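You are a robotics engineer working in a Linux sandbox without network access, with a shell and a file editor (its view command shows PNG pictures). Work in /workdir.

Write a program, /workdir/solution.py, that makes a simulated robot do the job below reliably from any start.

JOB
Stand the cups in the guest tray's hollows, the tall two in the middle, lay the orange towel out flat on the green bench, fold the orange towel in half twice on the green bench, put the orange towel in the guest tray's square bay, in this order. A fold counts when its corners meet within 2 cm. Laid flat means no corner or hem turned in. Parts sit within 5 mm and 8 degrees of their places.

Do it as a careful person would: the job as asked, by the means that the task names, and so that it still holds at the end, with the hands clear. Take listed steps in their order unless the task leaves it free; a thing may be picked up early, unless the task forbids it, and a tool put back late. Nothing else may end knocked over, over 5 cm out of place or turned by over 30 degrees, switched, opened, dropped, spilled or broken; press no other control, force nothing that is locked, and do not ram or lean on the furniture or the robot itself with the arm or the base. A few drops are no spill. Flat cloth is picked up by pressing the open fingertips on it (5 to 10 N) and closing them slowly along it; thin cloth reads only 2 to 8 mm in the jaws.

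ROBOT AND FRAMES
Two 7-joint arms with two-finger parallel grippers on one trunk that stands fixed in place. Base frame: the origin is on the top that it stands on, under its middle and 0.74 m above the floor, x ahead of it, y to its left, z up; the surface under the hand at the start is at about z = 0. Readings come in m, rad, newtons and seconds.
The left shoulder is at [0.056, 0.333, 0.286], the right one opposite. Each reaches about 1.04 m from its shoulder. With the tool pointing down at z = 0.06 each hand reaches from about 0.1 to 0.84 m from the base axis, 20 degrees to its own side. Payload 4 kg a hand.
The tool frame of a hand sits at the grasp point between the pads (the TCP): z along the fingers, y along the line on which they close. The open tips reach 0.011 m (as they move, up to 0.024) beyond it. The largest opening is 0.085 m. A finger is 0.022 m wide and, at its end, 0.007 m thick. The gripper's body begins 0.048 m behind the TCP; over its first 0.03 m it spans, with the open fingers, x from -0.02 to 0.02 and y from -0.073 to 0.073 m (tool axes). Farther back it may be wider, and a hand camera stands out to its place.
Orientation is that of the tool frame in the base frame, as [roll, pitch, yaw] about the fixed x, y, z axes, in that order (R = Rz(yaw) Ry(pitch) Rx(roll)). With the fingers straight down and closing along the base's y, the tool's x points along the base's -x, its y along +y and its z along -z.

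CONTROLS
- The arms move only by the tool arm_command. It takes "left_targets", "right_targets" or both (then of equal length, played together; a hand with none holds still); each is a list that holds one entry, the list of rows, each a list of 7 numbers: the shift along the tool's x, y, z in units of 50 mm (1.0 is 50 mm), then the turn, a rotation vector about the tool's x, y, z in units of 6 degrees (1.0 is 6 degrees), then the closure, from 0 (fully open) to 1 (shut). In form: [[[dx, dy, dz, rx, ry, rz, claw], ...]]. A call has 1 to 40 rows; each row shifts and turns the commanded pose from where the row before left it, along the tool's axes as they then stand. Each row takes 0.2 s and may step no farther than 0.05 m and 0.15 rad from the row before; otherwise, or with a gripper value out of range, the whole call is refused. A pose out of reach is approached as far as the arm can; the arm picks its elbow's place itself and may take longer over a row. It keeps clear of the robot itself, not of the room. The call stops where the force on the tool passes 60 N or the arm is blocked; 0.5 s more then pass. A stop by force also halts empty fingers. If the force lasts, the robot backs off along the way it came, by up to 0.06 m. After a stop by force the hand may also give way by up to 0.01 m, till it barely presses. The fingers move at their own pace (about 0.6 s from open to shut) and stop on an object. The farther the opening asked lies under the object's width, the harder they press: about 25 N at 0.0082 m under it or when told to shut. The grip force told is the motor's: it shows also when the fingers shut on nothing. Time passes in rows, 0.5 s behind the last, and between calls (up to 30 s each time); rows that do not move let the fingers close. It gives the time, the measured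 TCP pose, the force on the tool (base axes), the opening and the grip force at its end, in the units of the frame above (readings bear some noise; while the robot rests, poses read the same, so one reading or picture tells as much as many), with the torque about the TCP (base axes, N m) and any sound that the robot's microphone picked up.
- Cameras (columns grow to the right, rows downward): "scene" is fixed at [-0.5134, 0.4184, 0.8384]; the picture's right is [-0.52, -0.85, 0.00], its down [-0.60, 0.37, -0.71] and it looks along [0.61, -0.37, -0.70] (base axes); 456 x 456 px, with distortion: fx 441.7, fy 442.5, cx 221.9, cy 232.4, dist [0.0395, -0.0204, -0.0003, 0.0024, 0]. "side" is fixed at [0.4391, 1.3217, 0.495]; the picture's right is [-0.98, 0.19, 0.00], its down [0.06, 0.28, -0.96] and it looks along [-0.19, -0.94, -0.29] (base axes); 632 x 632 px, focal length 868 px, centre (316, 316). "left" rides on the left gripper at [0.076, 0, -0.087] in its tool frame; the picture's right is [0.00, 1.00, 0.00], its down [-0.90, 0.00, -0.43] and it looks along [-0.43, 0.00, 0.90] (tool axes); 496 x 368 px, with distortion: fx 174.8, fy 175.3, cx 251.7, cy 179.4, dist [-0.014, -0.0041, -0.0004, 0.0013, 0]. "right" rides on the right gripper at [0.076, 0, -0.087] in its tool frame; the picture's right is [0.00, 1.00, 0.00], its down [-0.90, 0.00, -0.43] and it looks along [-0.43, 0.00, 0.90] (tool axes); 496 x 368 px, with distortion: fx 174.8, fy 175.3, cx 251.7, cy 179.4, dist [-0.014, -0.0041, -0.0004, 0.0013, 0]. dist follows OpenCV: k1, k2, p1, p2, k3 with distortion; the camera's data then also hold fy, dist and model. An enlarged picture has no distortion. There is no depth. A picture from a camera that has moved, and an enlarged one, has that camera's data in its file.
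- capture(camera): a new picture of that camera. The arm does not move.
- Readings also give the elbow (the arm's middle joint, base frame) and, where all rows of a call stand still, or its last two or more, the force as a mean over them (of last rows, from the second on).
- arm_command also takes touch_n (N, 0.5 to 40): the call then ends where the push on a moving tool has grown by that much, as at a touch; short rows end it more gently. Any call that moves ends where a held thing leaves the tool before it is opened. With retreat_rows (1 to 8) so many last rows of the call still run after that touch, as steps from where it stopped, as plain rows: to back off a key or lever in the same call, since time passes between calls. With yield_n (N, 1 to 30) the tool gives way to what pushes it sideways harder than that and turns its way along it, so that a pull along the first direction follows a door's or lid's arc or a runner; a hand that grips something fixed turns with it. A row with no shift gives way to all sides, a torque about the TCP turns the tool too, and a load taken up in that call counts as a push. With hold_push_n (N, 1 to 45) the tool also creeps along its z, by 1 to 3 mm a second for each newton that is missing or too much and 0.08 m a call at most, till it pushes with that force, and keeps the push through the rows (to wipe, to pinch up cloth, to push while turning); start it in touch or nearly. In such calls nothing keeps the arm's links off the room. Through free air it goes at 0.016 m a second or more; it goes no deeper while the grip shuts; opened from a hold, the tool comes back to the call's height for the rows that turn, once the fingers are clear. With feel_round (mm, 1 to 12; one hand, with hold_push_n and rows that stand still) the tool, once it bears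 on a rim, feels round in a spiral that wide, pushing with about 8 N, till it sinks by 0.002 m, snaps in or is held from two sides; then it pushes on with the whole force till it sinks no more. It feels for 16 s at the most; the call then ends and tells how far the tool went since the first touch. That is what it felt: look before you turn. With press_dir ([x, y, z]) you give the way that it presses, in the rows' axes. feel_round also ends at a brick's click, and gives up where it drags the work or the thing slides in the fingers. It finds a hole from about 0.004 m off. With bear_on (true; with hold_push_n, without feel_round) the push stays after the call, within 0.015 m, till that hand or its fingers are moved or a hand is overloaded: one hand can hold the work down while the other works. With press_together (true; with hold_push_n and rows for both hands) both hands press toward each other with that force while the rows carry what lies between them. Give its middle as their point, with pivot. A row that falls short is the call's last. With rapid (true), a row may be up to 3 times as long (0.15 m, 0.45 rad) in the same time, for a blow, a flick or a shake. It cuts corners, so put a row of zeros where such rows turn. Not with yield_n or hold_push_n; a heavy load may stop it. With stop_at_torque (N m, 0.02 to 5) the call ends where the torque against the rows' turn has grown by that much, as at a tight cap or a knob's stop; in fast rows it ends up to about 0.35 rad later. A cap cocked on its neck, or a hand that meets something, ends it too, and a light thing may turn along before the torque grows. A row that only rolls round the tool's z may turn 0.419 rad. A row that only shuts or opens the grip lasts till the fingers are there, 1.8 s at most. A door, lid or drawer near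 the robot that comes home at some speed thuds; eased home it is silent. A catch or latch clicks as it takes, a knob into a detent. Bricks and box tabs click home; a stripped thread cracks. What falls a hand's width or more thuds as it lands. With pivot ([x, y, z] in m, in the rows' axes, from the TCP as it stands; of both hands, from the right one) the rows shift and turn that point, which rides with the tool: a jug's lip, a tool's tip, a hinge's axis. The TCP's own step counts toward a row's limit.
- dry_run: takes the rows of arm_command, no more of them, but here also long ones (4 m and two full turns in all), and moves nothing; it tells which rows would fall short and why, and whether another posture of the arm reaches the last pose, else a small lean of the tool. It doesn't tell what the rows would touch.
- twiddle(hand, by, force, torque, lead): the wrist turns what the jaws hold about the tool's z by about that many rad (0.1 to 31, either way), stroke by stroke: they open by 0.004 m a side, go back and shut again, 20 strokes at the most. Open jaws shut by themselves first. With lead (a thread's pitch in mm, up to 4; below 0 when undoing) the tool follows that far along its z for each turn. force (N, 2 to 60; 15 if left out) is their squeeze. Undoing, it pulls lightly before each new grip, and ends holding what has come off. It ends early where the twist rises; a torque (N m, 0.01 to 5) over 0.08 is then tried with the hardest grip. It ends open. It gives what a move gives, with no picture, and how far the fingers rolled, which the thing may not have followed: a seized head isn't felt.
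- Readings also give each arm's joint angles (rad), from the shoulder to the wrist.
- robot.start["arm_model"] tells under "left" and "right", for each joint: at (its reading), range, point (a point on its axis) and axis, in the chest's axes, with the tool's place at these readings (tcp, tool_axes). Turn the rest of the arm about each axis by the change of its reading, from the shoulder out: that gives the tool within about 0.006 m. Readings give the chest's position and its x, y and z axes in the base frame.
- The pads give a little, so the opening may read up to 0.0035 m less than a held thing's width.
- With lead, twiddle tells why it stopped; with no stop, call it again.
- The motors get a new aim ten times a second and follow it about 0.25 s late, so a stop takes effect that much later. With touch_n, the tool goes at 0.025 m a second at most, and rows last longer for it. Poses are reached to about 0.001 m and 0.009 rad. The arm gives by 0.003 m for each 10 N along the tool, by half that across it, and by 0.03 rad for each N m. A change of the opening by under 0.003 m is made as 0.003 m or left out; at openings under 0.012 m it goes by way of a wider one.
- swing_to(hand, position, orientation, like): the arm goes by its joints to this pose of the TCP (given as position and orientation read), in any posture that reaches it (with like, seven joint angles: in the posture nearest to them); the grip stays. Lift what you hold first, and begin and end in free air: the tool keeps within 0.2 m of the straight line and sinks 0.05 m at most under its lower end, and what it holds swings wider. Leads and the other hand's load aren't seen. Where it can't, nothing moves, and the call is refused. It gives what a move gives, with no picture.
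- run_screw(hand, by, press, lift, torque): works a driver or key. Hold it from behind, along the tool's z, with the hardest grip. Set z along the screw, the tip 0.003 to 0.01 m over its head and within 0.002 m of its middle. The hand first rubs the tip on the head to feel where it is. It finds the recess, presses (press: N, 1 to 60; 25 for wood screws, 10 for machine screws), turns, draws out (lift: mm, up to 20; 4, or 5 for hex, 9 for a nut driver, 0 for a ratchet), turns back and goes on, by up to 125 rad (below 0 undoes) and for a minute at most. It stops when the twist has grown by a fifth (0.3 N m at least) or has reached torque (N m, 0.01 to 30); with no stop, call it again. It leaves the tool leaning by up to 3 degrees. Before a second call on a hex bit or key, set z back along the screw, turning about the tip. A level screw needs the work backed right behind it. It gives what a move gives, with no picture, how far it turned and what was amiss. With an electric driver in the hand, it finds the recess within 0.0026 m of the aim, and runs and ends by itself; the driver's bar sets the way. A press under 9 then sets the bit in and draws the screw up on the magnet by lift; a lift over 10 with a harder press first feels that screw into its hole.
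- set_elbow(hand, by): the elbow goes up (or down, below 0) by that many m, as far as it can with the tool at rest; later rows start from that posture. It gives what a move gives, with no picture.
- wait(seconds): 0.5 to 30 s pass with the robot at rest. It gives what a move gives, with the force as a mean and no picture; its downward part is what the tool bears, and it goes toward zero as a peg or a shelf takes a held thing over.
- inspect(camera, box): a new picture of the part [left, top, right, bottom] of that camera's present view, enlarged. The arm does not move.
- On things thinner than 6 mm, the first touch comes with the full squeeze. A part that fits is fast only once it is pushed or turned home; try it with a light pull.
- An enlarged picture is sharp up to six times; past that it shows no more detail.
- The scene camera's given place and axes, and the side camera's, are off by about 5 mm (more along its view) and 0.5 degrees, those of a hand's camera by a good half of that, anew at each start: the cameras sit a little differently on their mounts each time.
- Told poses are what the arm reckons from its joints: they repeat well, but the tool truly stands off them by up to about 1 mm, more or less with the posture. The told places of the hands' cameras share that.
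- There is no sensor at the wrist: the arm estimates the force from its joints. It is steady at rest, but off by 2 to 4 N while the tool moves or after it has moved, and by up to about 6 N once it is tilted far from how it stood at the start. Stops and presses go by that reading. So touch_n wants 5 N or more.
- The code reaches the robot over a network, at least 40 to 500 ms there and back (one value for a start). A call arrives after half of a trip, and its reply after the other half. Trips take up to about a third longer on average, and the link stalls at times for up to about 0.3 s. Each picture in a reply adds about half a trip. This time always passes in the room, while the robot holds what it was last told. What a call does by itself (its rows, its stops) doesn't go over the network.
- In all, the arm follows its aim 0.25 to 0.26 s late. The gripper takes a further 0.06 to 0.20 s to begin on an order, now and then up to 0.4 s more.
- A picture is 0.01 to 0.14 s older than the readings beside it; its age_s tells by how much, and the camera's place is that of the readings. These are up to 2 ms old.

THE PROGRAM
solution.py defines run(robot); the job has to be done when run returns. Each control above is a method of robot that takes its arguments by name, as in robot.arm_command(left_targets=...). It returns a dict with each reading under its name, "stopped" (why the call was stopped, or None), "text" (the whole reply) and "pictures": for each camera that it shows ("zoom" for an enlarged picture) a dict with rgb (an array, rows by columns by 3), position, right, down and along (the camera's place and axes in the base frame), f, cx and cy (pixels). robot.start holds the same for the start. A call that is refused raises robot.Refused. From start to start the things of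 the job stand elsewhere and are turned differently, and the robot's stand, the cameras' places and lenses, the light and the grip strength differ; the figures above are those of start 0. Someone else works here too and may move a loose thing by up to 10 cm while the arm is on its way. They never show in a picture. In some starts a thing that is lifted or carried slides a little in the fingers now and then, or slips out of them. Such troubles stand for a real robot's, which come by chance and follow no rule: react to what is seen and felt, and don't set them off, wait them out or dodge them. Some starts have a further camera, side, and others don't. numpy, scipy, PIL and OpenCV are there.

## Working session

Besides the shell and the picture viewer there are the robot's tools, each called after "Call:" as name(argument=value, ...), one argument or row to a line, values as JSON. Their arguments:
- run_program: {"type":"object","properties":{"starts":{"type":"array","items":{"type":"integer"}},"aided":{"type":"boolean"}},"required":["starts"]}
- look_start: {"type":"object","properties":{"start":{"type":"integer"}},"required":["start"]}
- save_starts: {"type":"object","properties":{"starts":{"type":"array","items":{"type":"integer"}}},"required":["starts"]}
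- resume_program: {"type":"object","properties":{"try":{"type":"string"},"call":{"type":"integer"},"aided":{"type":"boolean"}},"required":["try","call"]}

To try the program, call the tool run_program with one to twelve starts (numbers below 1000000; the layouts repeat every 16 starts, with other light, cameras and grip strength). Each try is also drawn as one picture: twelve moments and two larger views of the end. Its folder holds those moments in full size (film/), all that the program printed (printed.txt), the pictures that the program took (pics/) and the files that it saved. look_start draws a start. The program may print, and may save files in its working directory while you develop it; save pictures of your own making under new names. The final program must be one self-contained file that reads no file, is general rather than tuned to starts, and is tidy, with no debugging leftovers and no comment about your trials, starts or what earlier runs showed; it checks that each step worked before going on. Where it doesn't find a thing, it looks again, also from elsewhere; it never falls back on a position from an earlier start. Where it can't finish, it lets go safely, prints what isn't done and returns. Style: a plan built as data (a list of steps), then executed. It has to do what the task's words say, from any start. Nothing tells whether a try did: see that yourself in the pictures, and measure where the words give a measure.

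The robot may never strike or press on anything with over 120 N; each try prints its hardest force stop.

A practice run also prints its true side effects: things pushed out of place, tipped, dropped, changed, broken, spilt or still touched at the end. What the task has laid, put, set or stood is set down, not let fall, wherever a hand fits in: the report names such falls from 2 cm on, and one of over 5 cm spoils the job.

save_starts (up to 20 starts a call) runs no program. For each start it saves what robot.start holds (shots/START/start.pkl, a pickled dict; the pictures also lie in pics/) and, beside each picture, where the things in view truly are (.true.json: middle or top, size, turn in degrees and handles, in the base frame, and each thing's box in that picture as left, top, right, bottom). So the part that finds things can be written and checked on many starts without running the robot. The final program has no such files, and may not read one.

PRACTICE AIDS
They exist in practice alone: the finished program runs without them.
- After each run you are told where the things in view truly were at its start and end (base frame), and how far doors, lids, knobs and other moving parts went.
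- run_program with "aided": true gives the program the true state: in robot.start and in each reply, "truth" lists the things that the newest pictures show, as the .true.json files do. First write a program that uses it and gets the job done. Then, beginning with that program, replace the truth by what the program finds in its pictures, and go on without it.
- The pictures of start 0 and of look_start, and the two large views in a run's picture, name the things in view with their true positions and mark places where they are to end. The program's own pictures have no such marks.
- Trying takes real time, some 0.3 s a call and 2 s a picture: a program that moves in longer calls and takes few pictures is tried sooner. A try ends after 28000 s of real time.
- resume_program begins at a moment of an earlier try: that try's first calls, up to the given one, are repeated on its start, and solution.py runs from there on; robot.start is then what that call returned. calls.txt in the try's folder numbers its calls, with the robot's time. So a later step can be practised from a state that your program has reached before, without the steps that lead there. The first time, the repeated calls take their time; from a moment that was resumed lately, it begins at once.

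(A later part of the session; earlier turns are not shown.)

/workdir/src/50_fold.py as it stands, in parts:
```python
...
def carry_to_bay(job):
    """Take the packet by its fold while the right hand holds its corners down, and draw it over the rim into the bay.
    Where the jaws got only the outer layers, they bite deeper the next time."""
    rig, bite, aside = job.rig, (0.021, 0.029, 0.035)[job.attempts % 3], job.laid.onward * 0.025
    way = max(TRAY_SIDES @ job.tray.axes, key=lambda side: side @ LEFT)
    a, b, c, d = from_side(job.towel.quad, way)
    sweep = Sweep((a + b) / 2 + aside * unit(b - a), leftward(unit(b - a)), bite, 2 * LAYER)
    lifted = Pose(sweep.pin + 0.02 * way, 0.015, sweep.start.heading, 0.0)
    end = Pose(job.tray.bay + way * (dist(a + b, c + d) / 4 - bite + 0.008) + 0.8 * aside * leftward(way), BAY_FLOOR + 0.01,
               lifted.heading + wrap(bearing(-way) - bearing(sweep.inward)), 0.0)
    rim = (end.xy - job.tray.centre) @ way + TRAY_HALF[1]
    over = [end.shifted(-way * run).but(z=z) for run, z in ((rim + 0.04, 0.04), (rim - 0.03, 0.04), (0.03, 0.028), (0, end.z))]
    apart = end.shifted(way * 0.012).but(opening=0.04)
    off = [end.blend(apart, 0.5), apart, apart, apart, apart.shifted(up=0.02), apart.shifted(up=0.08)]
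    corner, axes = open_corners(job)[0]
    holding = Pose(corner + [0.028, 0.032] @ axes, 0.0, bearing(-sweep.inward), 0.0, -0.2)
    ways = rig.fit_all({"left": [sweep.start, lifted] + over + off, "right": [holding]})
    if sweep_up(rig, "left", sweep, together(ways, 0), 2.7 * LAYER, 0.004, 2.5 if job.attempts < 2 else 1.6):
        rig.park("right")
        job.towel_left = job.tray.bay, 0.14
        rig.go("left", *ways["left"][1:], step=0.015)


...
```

```bash
cd /workdir; sed -i 's/2.5 if job.attempts < 2 else 1.6)/2.3 if job.attempts < 2 else 1.6)/' src/50_fold.py; cat > dev/final.sh <<'E'
#!/bin/bash
cd /workdir; cat src/*.py | grep -v '# DEV' > solution.py
python3 - <<'P'
import ast,re,builtins
s=open('/workdir/solution.py').read(); t=ast.parse(s)
names=[n.id for n in ast.walk(t) if isinstance(n,ast.Name) and isinstance(n.ctx,ast.Load)]+[n.attr for n in ast.walk(t) if isinstance(n,ast.Attribute) and isinstance(n.ctx,ast.Load)]
defs=set()
for n in ast.walk(t):
    if isinstance(n,(ast.FunctionDef,ast.ClassDef)): defs.add(n.name)
    elif isinstance(n,ast.Name) and isinstance(n.ctx,ast.Store): defs.add(n.id)
    elif isinstance(n,ast.Attribute) and isinstance(n.ctx,ast.Store): defs.add(n.attr)
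    elif isinstance(n,ast.arg): defs.add(n.arg)
    elif isinstance(n,ast.alias): defs.add((n.asname or n.name).split('.')[0])
    elif isinstance(n,ast.ExceptHandler) and n.name: defs.add(n.name)
print('unused',sorted(d for d in defs if d not in names and not d.startswith('_')))
print('undefined',sorted({n.id for n in ast.walk(t) if isinstance(n,ast.Name) and n.id not in defs and not hasattr(builtins,n.id)}))
print('lines',s.count('\n'),'longest',max(map(len,s.split('\n'))))
P
E
chmod +x dev/final.sh; dev/final.sh; sed -n 1,490p solution.py
```

```text
unused []
undefined []
lines 1800 longest 147
"""Sets out a guest tray: cups into its hollows, the towel laid flat, folded twice and put in its bay."""
from dataclasses import dataclass, replace
from functools import cached_property, lru_cache
from itertools import permutations, product
from typing import Callable

import cv2
import numpy as np
from scipy import ndimage
from scipy.optimize import least_squares
from scipy.spatial.transform import Rotation

HANDS = ("left", "right")
SIDE = {"left": 1.0, "right": -1.0}
OTHER = {"left": "right", "right": "left"}
AHEAD, LEFT = np.eye(2)

# The robot (m, rad).
MAX_OPENING = 0.085
UPPER_ARM, FOREARM, WRIST_TO_TCP = 0.42, 0.314, 0.31
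WRIST_RANGE = (0.272, 0.715)         # distance from shoulder to wrist at which an arm moves freely
TURN_RANGE = (0.15, 6.1)             # heading from the arm's own bearing, toward its own side
LEAST_BEND = 0.15                    # of the wrist; straighter, it may flip over
ELBOW_SWING = 0.45                   # twist of the forearm from which on the elbow counts as swung out
ABOVE = 0.11                         # height of the fingertips that clears all that stands on the bench
LEAST_GAP = 0.008                    # between the two arms
FAR_LIMIT = 0.64                     # beyond this x the hands keep as little of themselves as they can
LEANS = np.radians([0, 3, -3, 6, -6, 9, -9, 12, -12, 15, -15, 18, -18])
FINGERS_DOWN = np.diag([-1.0, 1.0, -1.0])
FINGER = np.array([(0.006, 0.003, back, 0.005) for back in (0.005, 0.015, 0.025, 0.035)]  # from the tip: x, out, back, radius
                  + [(0.005, 0.013, 0.044, 0.01), (0.005, 0.025, 0.052, 0.01), (0.013, 0.01, 0.057, 0.008)])
CAMERA_PLACE = np.array([0.076, 0.0, -0.087])
CAMERA_AXES = np.array([[0.0, 1.0, 0.0], [-0.9026, 0.0, -0.4305], [-0.4305, 0.0, 0.9026]]).T


class Trouble(Exception):
    """A move or a step that did not work out."""


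def unit(v):
    return np.asarray(v, float) / np.linalg.norm(v)


def dist(a, b):
    return float(np.linalg.norm(np.asarray(a) - np.asarray(b)))


def bearing(v):
    return float(np.arctan2(v[1], v[0]))


def toward(angle):
    return np.array([np.cos(angle), np.sin(angle)])


def leftward(v):
    return np.array([-v[1], v[0]])


def wrap(angle, period=2 * np.pi):
    return (angle + period / 2) % period - period / 2


def at_height(xy, z):
    xy = np.asarray(xy, float)
    return np.concatenate([xy, np.full(xy.shape[:-1] + (1,), z)], axis=-1)


def tip_reach(opening):
    """How far the fingertips stand beyond the TCP at this opening."""
    return 0.0238 - 0.0128 * (opening / MAX_OPENING) ** 3


def elbow_offset(wrist):
    """Where the raised elbow is, for a wrist at this offset from the shoulder."""
    reach = np.linalg.norm(wrist)
    along = (UPPER_ARM ** 2 - FOREARM ** 2 + reach ** 2) / (2 * reach)
    return along * wrist / reach + np.sqrt(max(UPPER_ARM ** 2 - along ** 2, 0)) * unit([0, 0, 1] - wrist * wrist[2] / reach ** 2)


# ---------------------------------------------------------------- moving

@dataclass(frozen=True, eq=False)
class Pose:
    """A hand with its fingers down, by the place of its fingertips. The camera looks at them toward `heading` and
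    the jaws close across it; `lean` carries the wrist toward the heading and `roll` to the right of it."""
    xy: np.ndarray
    z: float
    heading: float = 0.0
    opening: float = MAX_OPENING
    lean: float = 0.0
    roll: float = 0.0

    @cached_property
    def axes(self):
        heading, lean, roll = (cv2.Rodrigues(turn)[0] for turn in np.diag(np.float64([self.roll, self.lean, self.heading]))[::-1])
        return heading @ lean @ roll @ FINGERS_DOWN

    @cached_property
    def position(self):
        """Where the TCP is."""
        return at_height(self.xy, self.z) - tip_reach(self.opening) * self.axes[:, 2]

    def but(self, **changes):
        return replace(self, **changes)

    def shifted(self, by=(0.0, 0.0), up=0.0):
        return replace(self, xy=self.xy + np.asarray(by), z=self.z + up)

    def drawn_back(self, z):
        """This pose, drawn back along the fingers till their tips are at height z."""
        return self.shifted(self.axes[:2, 2] * (z - self.z) / self.axes[2, 2], z - self.z)

    def turned(self, halves):
        """The same grip, with the hand turned by so many half turns."""
        sign = -1 if halves % 2 else 1
        return replace(self, heading=self.heading + halves * np.pi, lean=sign * self.lean, roll=sign * self.roll)

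    @cached_property
    def balls(self):
        """Balls (x, y, z, radius) that fill the hand behind its fingers, the camera and the wrist."""
        knuckle = 0.026 + 0.28 * self.opening
        balls = np.array([[0, knuckle, -0.065, 0.025], [0, -knuckle, -0.065, 0.025], [*CAMERA_PLACE, 0.03],
                          [0.05, 0.02, -0.145, 0.03], [0.05, -0.02, -0.145, 0.03], [-0.038, 0, -0.115, 0.022],
                          [0, 0, -0.11, 0.045],
                          [0, 0, -0.17, 0.048], [0, 0, -0.24, 0.052], [0, 0, -WRIST_TO_TCP, 0.06]])
        balls[:, :3] = self.position + balls[:, :3] @ self.axes.T
        return balls

    @cached_property
    def finger_balls(self):
        """Balls that fill the fingers."""
        balls = np.vstack([(FINGER + [0, self.opening / 2, 0, 0]) * [i, j, -1, 1] for i, j in product((1, -1), repeat=2)])
        balls[:, :3] = at_height(self.xy, self.z) + balls[:, :3] @ self.axes.T
        return balls

    def blend(self, other, f):
        return Pose(**{name: (1 - f) * getattr(self, name) + f * getattr(other, name) for name in self.__dataclass_fields__})


class Rig:
    """The robot's arms, and the left hand's camera."""

    def __init__(self, robot):
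        self.robot = robot
        self.state = dict(robot.start)
        chest = np.array(self.state["chest position"])
        self.shoulder = {h: np.array([0.06, 0.33 * SIDE[h], 0.0]) + chest for h in HANDS}
        self.lens = robot.start["pictures"].get("left")
        self.mount = np.zeros(6)
        self.aim, self.pose = {}, {}
        for h in HANDS:
            self._take_reading(h, min(self.width(h), MAX_OPENING))

    def measured(self, hand):
        return (np.array(self.state[hand + "_position"], float),
                Rotation.from_euler("xyz", self.state[hand + "_orientation"]).as_matrix())

    def width(self, hand):
        return self.state[hand + "_width"]

    def force(self, hand):
        return np.array(self.state[hand + "_force"], float)

    def read_pose(self, hand):
        return self._pose_at(hand, self.pose[hand].opening)

    def _pose_at(self, hand, opening):
        position, axes = self.measured(hand)
        heading, lean, roll = Rotation.from_matrix(axes @ FINGERS_DOWN).as_euler("ZYX")
        tips = position + tip_reach(opening) * axes[:, 2]
        wound = bearing(position - self.shoulder[hand]) + SIDE[hand] * (np.pi - self.state[hand + "_joint angles"][6])
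        return Pose(tips[:2], tips[2], wound + wrap(heading - wound), opening, lean, roll)

    def _take_reading(self, hand, opening):
        self.aim[hand], self.pose[hand] = self.measured(hand), self._pose_at(hand, opening)

    def wrist_offset(self, hand, pose):
        return pose.position - WRIST_TO_TCP * pose.axes[:, 2] - self.shoulder[hand]

    def wrist_turn(self, hand, pose):
        return SIDE[hand] * (pose.heading - bearing(self.wrist_offset(hand, pose)))

    def wrist_bend(self, hand, pose):
        """How far the fingers point inward from the line of the forearm."""
        out = self.wrist_offset(hand, pose)
        forearm, level = out - elbow_offset(out), unit([out[0], out[1], 0])
        return np.arctan2(forearm @ level, -forearm[2]) - np.arctan2(pose.axes[:, 2] @ level, -pose.axes[2, 2])

    def reaches(self, hand, pose):
        return (WRIST_RANGE[0] - 1e-6 <= np.linalg.norm(self.wrist_offset(hand, pose)) <= WRIST_RANGE[1] + 1e-6
                and TURN_RANGE[0] <= self.wrist_turn(hand, pose) <= TURN_RANGE[1] and self.wrist_bend(hand, pose) > LEAST_BEND)

    def leaned(self, hand, pose):
        """This pose with the least lean at which the arm reaches it, or None."""
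        tries = (pose.but(lean=pose.lean + lean) for lean in LEANS)
        return next((p for p in tries if self.reaches(hand, p)), None)

    def eased(self, hand, poses):
        return [self.leaned(hand, p) or p for p in poses]

    @lru_cache(maxsize=2000)
    def arm_balls(self, hand, pose):
        """Balls that fill the hand and the forearm."""
        out = self.wrist_offset(hand, pose)
        forearm = self.shoulder[hand] + np.linspace(out, elbow_offset(out), 7)[1:]
        return np.vstack([pose.balls, at_height(forearm, 0.052)])

    def gap(self, left, right):
        """The room between the two arms in these poses."""
        a, b = self.arm_balls("left", left), self.arm_balls("right", right)
        return (np.linalg.norm(a[:, None, :3] - b[:, :3], axis=-1) - a[:, 3:] - b[:, 3]).min()

    def keep_apart(self, ways):
        """Whether the arms stay clear of each other as they come to their ways and go along them together."""
        left, right = (ways[h][0].but(z=ABOVE) for h in HANDS)
        coming = self.way_over("right", self.parked("right", right.heading), right)
        return all(self.gap(*pair) > LEAST_GAP for pair in (*zip(ways["left"], ways["right"]), *product([left], coming)))

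    def fits(self, hand, way):
        """Each way to turn these poses by half turns and lean them so that the arm reaches them all, with its cost."""
        for halves in range(-3, 4):
            poses = [p.turned(halves) for p in way]
            if all(-0.5 < self.wrist_turn(hand, p) < 7 for p in poses):
                poses = [self.leaned(hand, p) for p in poses]
                if all(poses):
                    far_side = max((p.balls[:, 0] + p.balls[:, 3]).max() for p in poses) - FAR_LIMIT
                    yield (max(abs(p.lean) for p in poses) + 20 * max(far_side, 0)
                           + 0.02 * abs(poses[0].heading - self.pose[hand].heading)), poses

    def fit(self, hand, way):
        """The easiest of these, or None."""
        return min(self.fits(hand, way), key=lambda fit: fit[0], default=(None, None))[1]

    def easiest_pair(self, choices, join=lambda ways: ways):
        """Of each hand's (cost, poses), the cheapest two that keep the arms apart, or None.
        `join` adapts the two ways to each other."""
        pairs = []
        for (cost, left), (other_cost, right) in product(choices["left"], choices["right"]):
            gap = self.gap(left[0], right[0])
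            if gap > LEAST_GAP:
                pairs.append((cost + other_cost + max(0.025 - gap, 0), {"left": left, "right": right}))
        joined = (join(ways) for _, ways in sorted(pairs, key=lambda pair: pair[0])[:200])
        return next((ways for ways in joined if self.keep_apart(ways)), None)

    def fit_all(self, ways):
        """These ways of one or both hands, fitted to the arms."""
        if len(ways) == 2:
            fitted = self.easiest_pair({h: list(self.fits(h, way)) for h, way in ways.items()})
        else:
            fitted = {h: self.fit(h, way) for h, way in ways.items()}
        if not (fitted and all(fitted.values())):
            raise Trouble("the hands do not get there")
        return fitted

    def _poses(self, ways, step):
        poses = {h: [self.pose[h]] for h in ways}
        for goals in zip(*ways.values()):
            legs = [(poses[h][-1], goal) for h, goal in zip(ways, goals)]
            count = max(max(dist(a.position, b.position) / step,
                            dist((a.heading, a.lean, a.roll), (b.heading, b.lean, b.roll)) / 0.125) for a, b in legs)
            count = max(1, int(np.ceil(count - 1e-6)))
            for h, (a, b) in zip(ways, legs):
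                poses[h] += [a.blend(b, (i + 1) / count) for i in range(count)]
        return {h: p[1:] for h, p in poses.items()}

    def _rows(self, hand, poses):
        position, axes = self.aim[hand]
        rows = []
        for pose in poses:
            shift = axes.T @ (pose.position - position) / 0.05
            turn = Rotation.from_matrix(axes.T @ pose.axes).as_rotvec() / np.radians(6)
            claw = np.clip(1 - pose.opening / MAX_OPENING, 0, 1)
            rows.append([float(v) for v in (*shift, *turn, claw)])
            position, axes = pose.position, pose.axes
        return [rows]

    def call(self, control, **arguments):
        try:
            reply = getattr(self.robot, control)(**arguments)
        except self.robot.Refused as refusal:
            raise Trouble(f"{control} was refused ({refusal})")
        self.state.update(reply)
        return reply

    def move(self, ways, step=0.04, pressing=False, **options):
        """Take each hand through its list of poses, together. Returns True where a touch or a lost
        load ended the move early; raises Trouble where an arm was blocked or fell short."""
        poses = self._poses(ways, step)
        for first in range(0, len(next(iter(poses.values()))), 40):
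            part = {h: p[first:first + 40] for h, p in poses.items()}
            reply = self.call("arm_command", **{h + "_targets": self._rows(h, p) for h, p in part.items()}, **options)
            astray = max(dist(self.measured(h)[0], p[-1].position) for h, p in part.items()) > 0.012
            for h, p in part.items():
                if reply["stopped"] or astray:
                    self._take_reading(h, p[-1].opening)
                else:
                    self._arrive(h, p[-1], 0.0 if pressing else 0.5)
            if reply["stopped"] and "blocked" not in reply["stopped"]:
                return True
            if reply["stopped"] or astray:
                raise Trouble("an arm did not get to its pose")
        return False

    def _arrive(self, hand, goal, share):
        """Keep track of the pose that the robot aims at, which the next rows start from."""
        position, axes = self.measured(hand)
        lag = Rotation.from_matrix(goal.axes.T @ axes).as_rotvec()
        self.aim[hand] = (goal.position + share * (position - goal.position),
                          goal.axes @ Rotation.from_rotvec(share * lag).as_matrix())
        self.pose[hand] = goal

    def go(self, hand, *poses, **options):
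        return self.move({hand: list(poses)}, **options)

    def within_reach(self, hand, pose):
        """This pose, shifted toward the shoulder or away from it as far as the arm needs."""
        out = self.wrist_offset(hand, pose)
        limits = np.sqrt(np.maximum(np.square(WRIST_RANGE) - out[2] ** 2, 0))
        return pose.shifted(unit(out[:2]) * np.clip(np.hypot(*out[:2]), *limits) - out[:2])

    def upright(self, hand, pose):
        """This pose without its lean, under the same place of the wrist."""
        return pose.but(xy=(self.shoulder[hand] + self.wrist_offset(hand, pose))[:2], lean=0.0, roll=0.0)

    def round_shoulder(self, hand, start, end, f, wider=0.0):
        """The pose at share f of the way from start to end, with the wrist on a curve round the shoulder."""
        a, b = (self.wrist_offset(hand, p)[:2] for p in (start, end))
        out = (1 - f) * np.hypot(*a) + f * np.hypot(*b) + wider * np.sin(np.pi * f)
        pose = start.blend(end, f)
        wrist = out * toward((1 - f) * bearing(a) + f * bearing(b))
        return self.within_reach(hand, pose.shifted(wrist - self.wrist_offset(hand, pose)[:2]))

    def way_over(self, hand, start, goal):
        """The way from one pose to another, upright and over everything on the bench."""
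        ends = [p.but(z=max(p.z, ABOVE)) for p in (start, goal)]
        way = [self.round_shoulder(hand, *ends, f) for f in np.linspace(0, 1, 6)]
        if abs(goal.heading - start.heading) > 1:
            way[1:-1] = [self.within_reach(hand, self.upright(hand, p)) for p in way[1:-1]]
        return way + [goal]

    def travel(self, goals):
        self.move({h: self.way_over(h, self.pose[h], goal) for h, goal in goals.items()}, step=0.042)
        for h in goals:
            self.raise_elbow(h)

    def raise_elbow(self, hand):
        """Bring the elbow back over the arm if it has swung out."""
        if abs(self.state[hand + "_joint angles"][4]) > ELBOW_SWING:
            self.call("set_elbow", hand=hand, by=0.3)
            self._take_reading(hand, self.pose[hand].opening)

    def parked(self, hand, heading):
        return Pose(np.array([0.38, 0.48 * SIDE[hand]]), 0.22, SIDE[hand] * np.clip(SIDE[hand] * heading, 0.7, 6.3))

    def park(self, hand):
        goal = self.parked(hand, self.pose[hand].heading)
        if dist(self.pose[hand].position, goal.position) > 0.01:
            self.travel({hand: goal})

    def approach(self, goals):
        """Travel so that the hands do their turning while they are well apart."""
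        self.park("right")
        if "right" not in goals:
            return self.travel(goals)
        left = goals.get("left", self.parked("left", self.pose["left"].heading))
        self.travel({"left": left, "right": self.parked("right", goals["right"].heading)})
        self.travel({"right": goals["right"]})

    def unwind(self, hand):
        """Bring the arm to the posture that all moves reckon with: shoulder forward, elbow up."""
        angles = self.state[hand + "_joint angles"]
        if angles[1] < -0.3 or angles[5] < 0 or max(abs(angles[2]), abs(angles[4])) > 2.2:
            angle = np.clip(bearing(self.wrist_offset(hand, self.pose[hand])), -0.6, 0.6)
            ready = Pose(self.shoulder[hand][:2] + 0.38 * toward(angle), 0.3, angle + SIDE[hand] * 1.0)
            self.call("swing_to", hand=hand, position=ready.position.tolist(), like=[-angle, 0.4, 0, 1.5, 0, 1.3, np.pi - 1.0],
                      orientation=Rotation.from_matrix(ready.axes).as_euler("xyz").tolist())
            self._take_reading(hand, self.pose[hand].opening)

    def look_from(self, xy, z, turn=None):
        """Hold the left hand open over this place, or as near as it gets. `turn` is its heading from the arm's bearing."""
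        if turn is None:
            turn = np.clip(self.wrist_turn("left", self.pose["left"]), 0.3, 5.9)
        self.park("right")
        self.unwind("left")
        self.travel({"left": self.within_reach("left", Pose(np.asarray(xy), z, bearing(xy - self.shoulder["left"][:2]) + turn))})

    def picture(self):
        return Picture(self.call("capture", camera="left")["pictures"]["left"], self.mount)

    def close_up(self, points):
        """An enlarged picture that holds these points."""
        self.lens = self.lens or self.picture().data
        position, axes = self.measured("left")
        seen = (points - position - axes @ CAMERA_PLACE) @ axes @ CAMERA_AXES
        pixels = [self.lens["cx"], self.lens["cy"]] + self.lens["f"] * seen[:, :2] / np.maximum(seen[:, 2:], 0.02)
        size = np.array(self.lens["rgb"].shape[1::-1])
        low = np.clip(pixels.min(0), 0, size - 40)
        high = np.clip(pixels.max(0), low + 40, size)
        return Picture(self.call("inspect", camera="left", box=[int(v) for v in (*low, *high)])["pictures"]["zoom"], self.mount)


# ---------------------------------------------------------------- pictures

class Picture:
    """A picture with its camera. `mount` corrects the camera's told place (m) and axes (rad)."""

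    def __init__(self, data, mount=None):
        self.data = data
        self.rgb = np.asarray(data["rgb"], np.float32)
        self.axes = np.stack([data["right"], data["down"], data["along"]], axis=1).astype(float)
        self.position = np.array(data["position"], float)
        if mount is not None:
            self.position = self.position + self.axes @ mount[:3]
            self.axes = self.axes @ Rotation.from_rotvec(mount[3:]).as_matrix()
        self.focal = np.array([data["f"], data.get("fy", data["f"])])
        self.centre = np.array([data["cx"], data["cy"]])

    def project(self, points):
        seen = (points - self.position) @ self.axes
        depth = np.maximum(seen[..., 2], 1e-3)
        x, y = np.clip(seen[..., 0] / depth, -2, 2), np.clip(seen[..., 1] / depth, -2, 2)
        if self.data.get("dist") is not None:
            k1, k2, p1, p2, k3 = self.data["dist"]
            r2 = x * x + y * y
            k = 1 + r2 * (k1 + r2 * (k2 + r2 * k3))
            x, y = (x * k + 2 * p1 * x * y + p2 * (r2 + 2 * x * x), y * k + p1 * (r2 + 2 * y * y) + 2 * p2 * x * y)
        return self.centre + self.focal * np.stack([x, y], axis=-1)

    def on_plane(self, pixels, z):
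        """Where pixels of an enlarged picture lie at height z."""
        rays = at_height((pixels - self.centre) / self.focal, 1.0) @ self.axes.T
        return (self.position + rays * ((z - self.position[2]) / rays[..., 2])[..., None])[..., :2]

    def sample(self, points):
        """The colours at a grid of points, and which of these are in the picture."""
        pixels = self.project(points).astype(np.float32)
        inside = np.all((pixels >= 1) & (pixels <= np.array(self.rgb.shape[1::-1]) - 2), axis=-1)
        colours = cv2.remap(self.rgb, pixels[..., 0], pixels[..., 1], cv2.INTER_LINEAR, borderMode=cv2.BORDER_REPLICATE)
        return colours, inside


def redness(rgb):
    return np.log((rgb[..., 0] + 3) / (rgb[..., 1] + 3))


def yellowness(rgb):
    return np.log((rgb[..., 1] + 3) / (rgb[..., 2] + 3))


class TopView:
    """A picture laid out on the plane at height z: rows run along x, columns along y."""

    def __init__(self, picture, centre, half, z, cell=0.001):
        self.picture, self.cell = picture, cell
        self.origin = np.asarray(centre, float) - half
        counts = np.round(2 * np.broadcast_to(half, 2) / cell).astype(int) + 1
        self.grid = self.origin + cell * np.stack(np.indices(counts), axis=-1)
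        self.rgb, self.seen = picture.sample(at_height(self.grid, z))
        smooth = cv2.GaussianBlur(self.rgb, (0, 0), 0.8)
        red, yellow = redness(smooth), yellowness(smooth)
        green = self.seen & (red < 0.08) & (red > -0.25) & (yellow - red > 0.13)
        self.bench = np.median(smooth[green], axis=0) if green.sum() > 200 else np.array([130.0, 140.0, 118.0])
        self.red = red - redness(self.bench)
        self.yellow = yellow - yellowness(self.bench)

    def place(self, cells):
        return self.origin + self.cell * np.asarray(cells, float)

    def value(self, field, xy):
        cells = (np.asarray(xy) - self.origin) / self.cell
        return ndimage.map_coordinates(np.asarray(field, np.float32), np.moveaxis(cells, -1, 0), order=1)


def square(centre, half, z):
    return at_height(centre + half * np.array([[1, 1], [1, -1], [-1, -1], [-1, 1]]), z)


def disc(radius):
    return cv2.getStructuringElement(cv2.MORPH_ELLIPSE, (2 * radius + 1, 2 * radius + 1))


def opened(mask, radius):
    return cv2.morphologyEx(mask.astype(np.uint8), cv2.MORPH_OPEN, disc(radius)) > 0


# ---------------------------------------------------------------- seeing the tray

TRAY_HALF = np.array([0.132, 0.122])
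TRAY_SIDES = np.array([[1.0, 0], [0, 1], [-1, 0], [0, -1]])
```

```bash
cd /workdir; cp -r src dev/src_v76; cp solution.py dev/final_v76.py; python3 -c "import solution; print('ok')"
```

```text
ok
```

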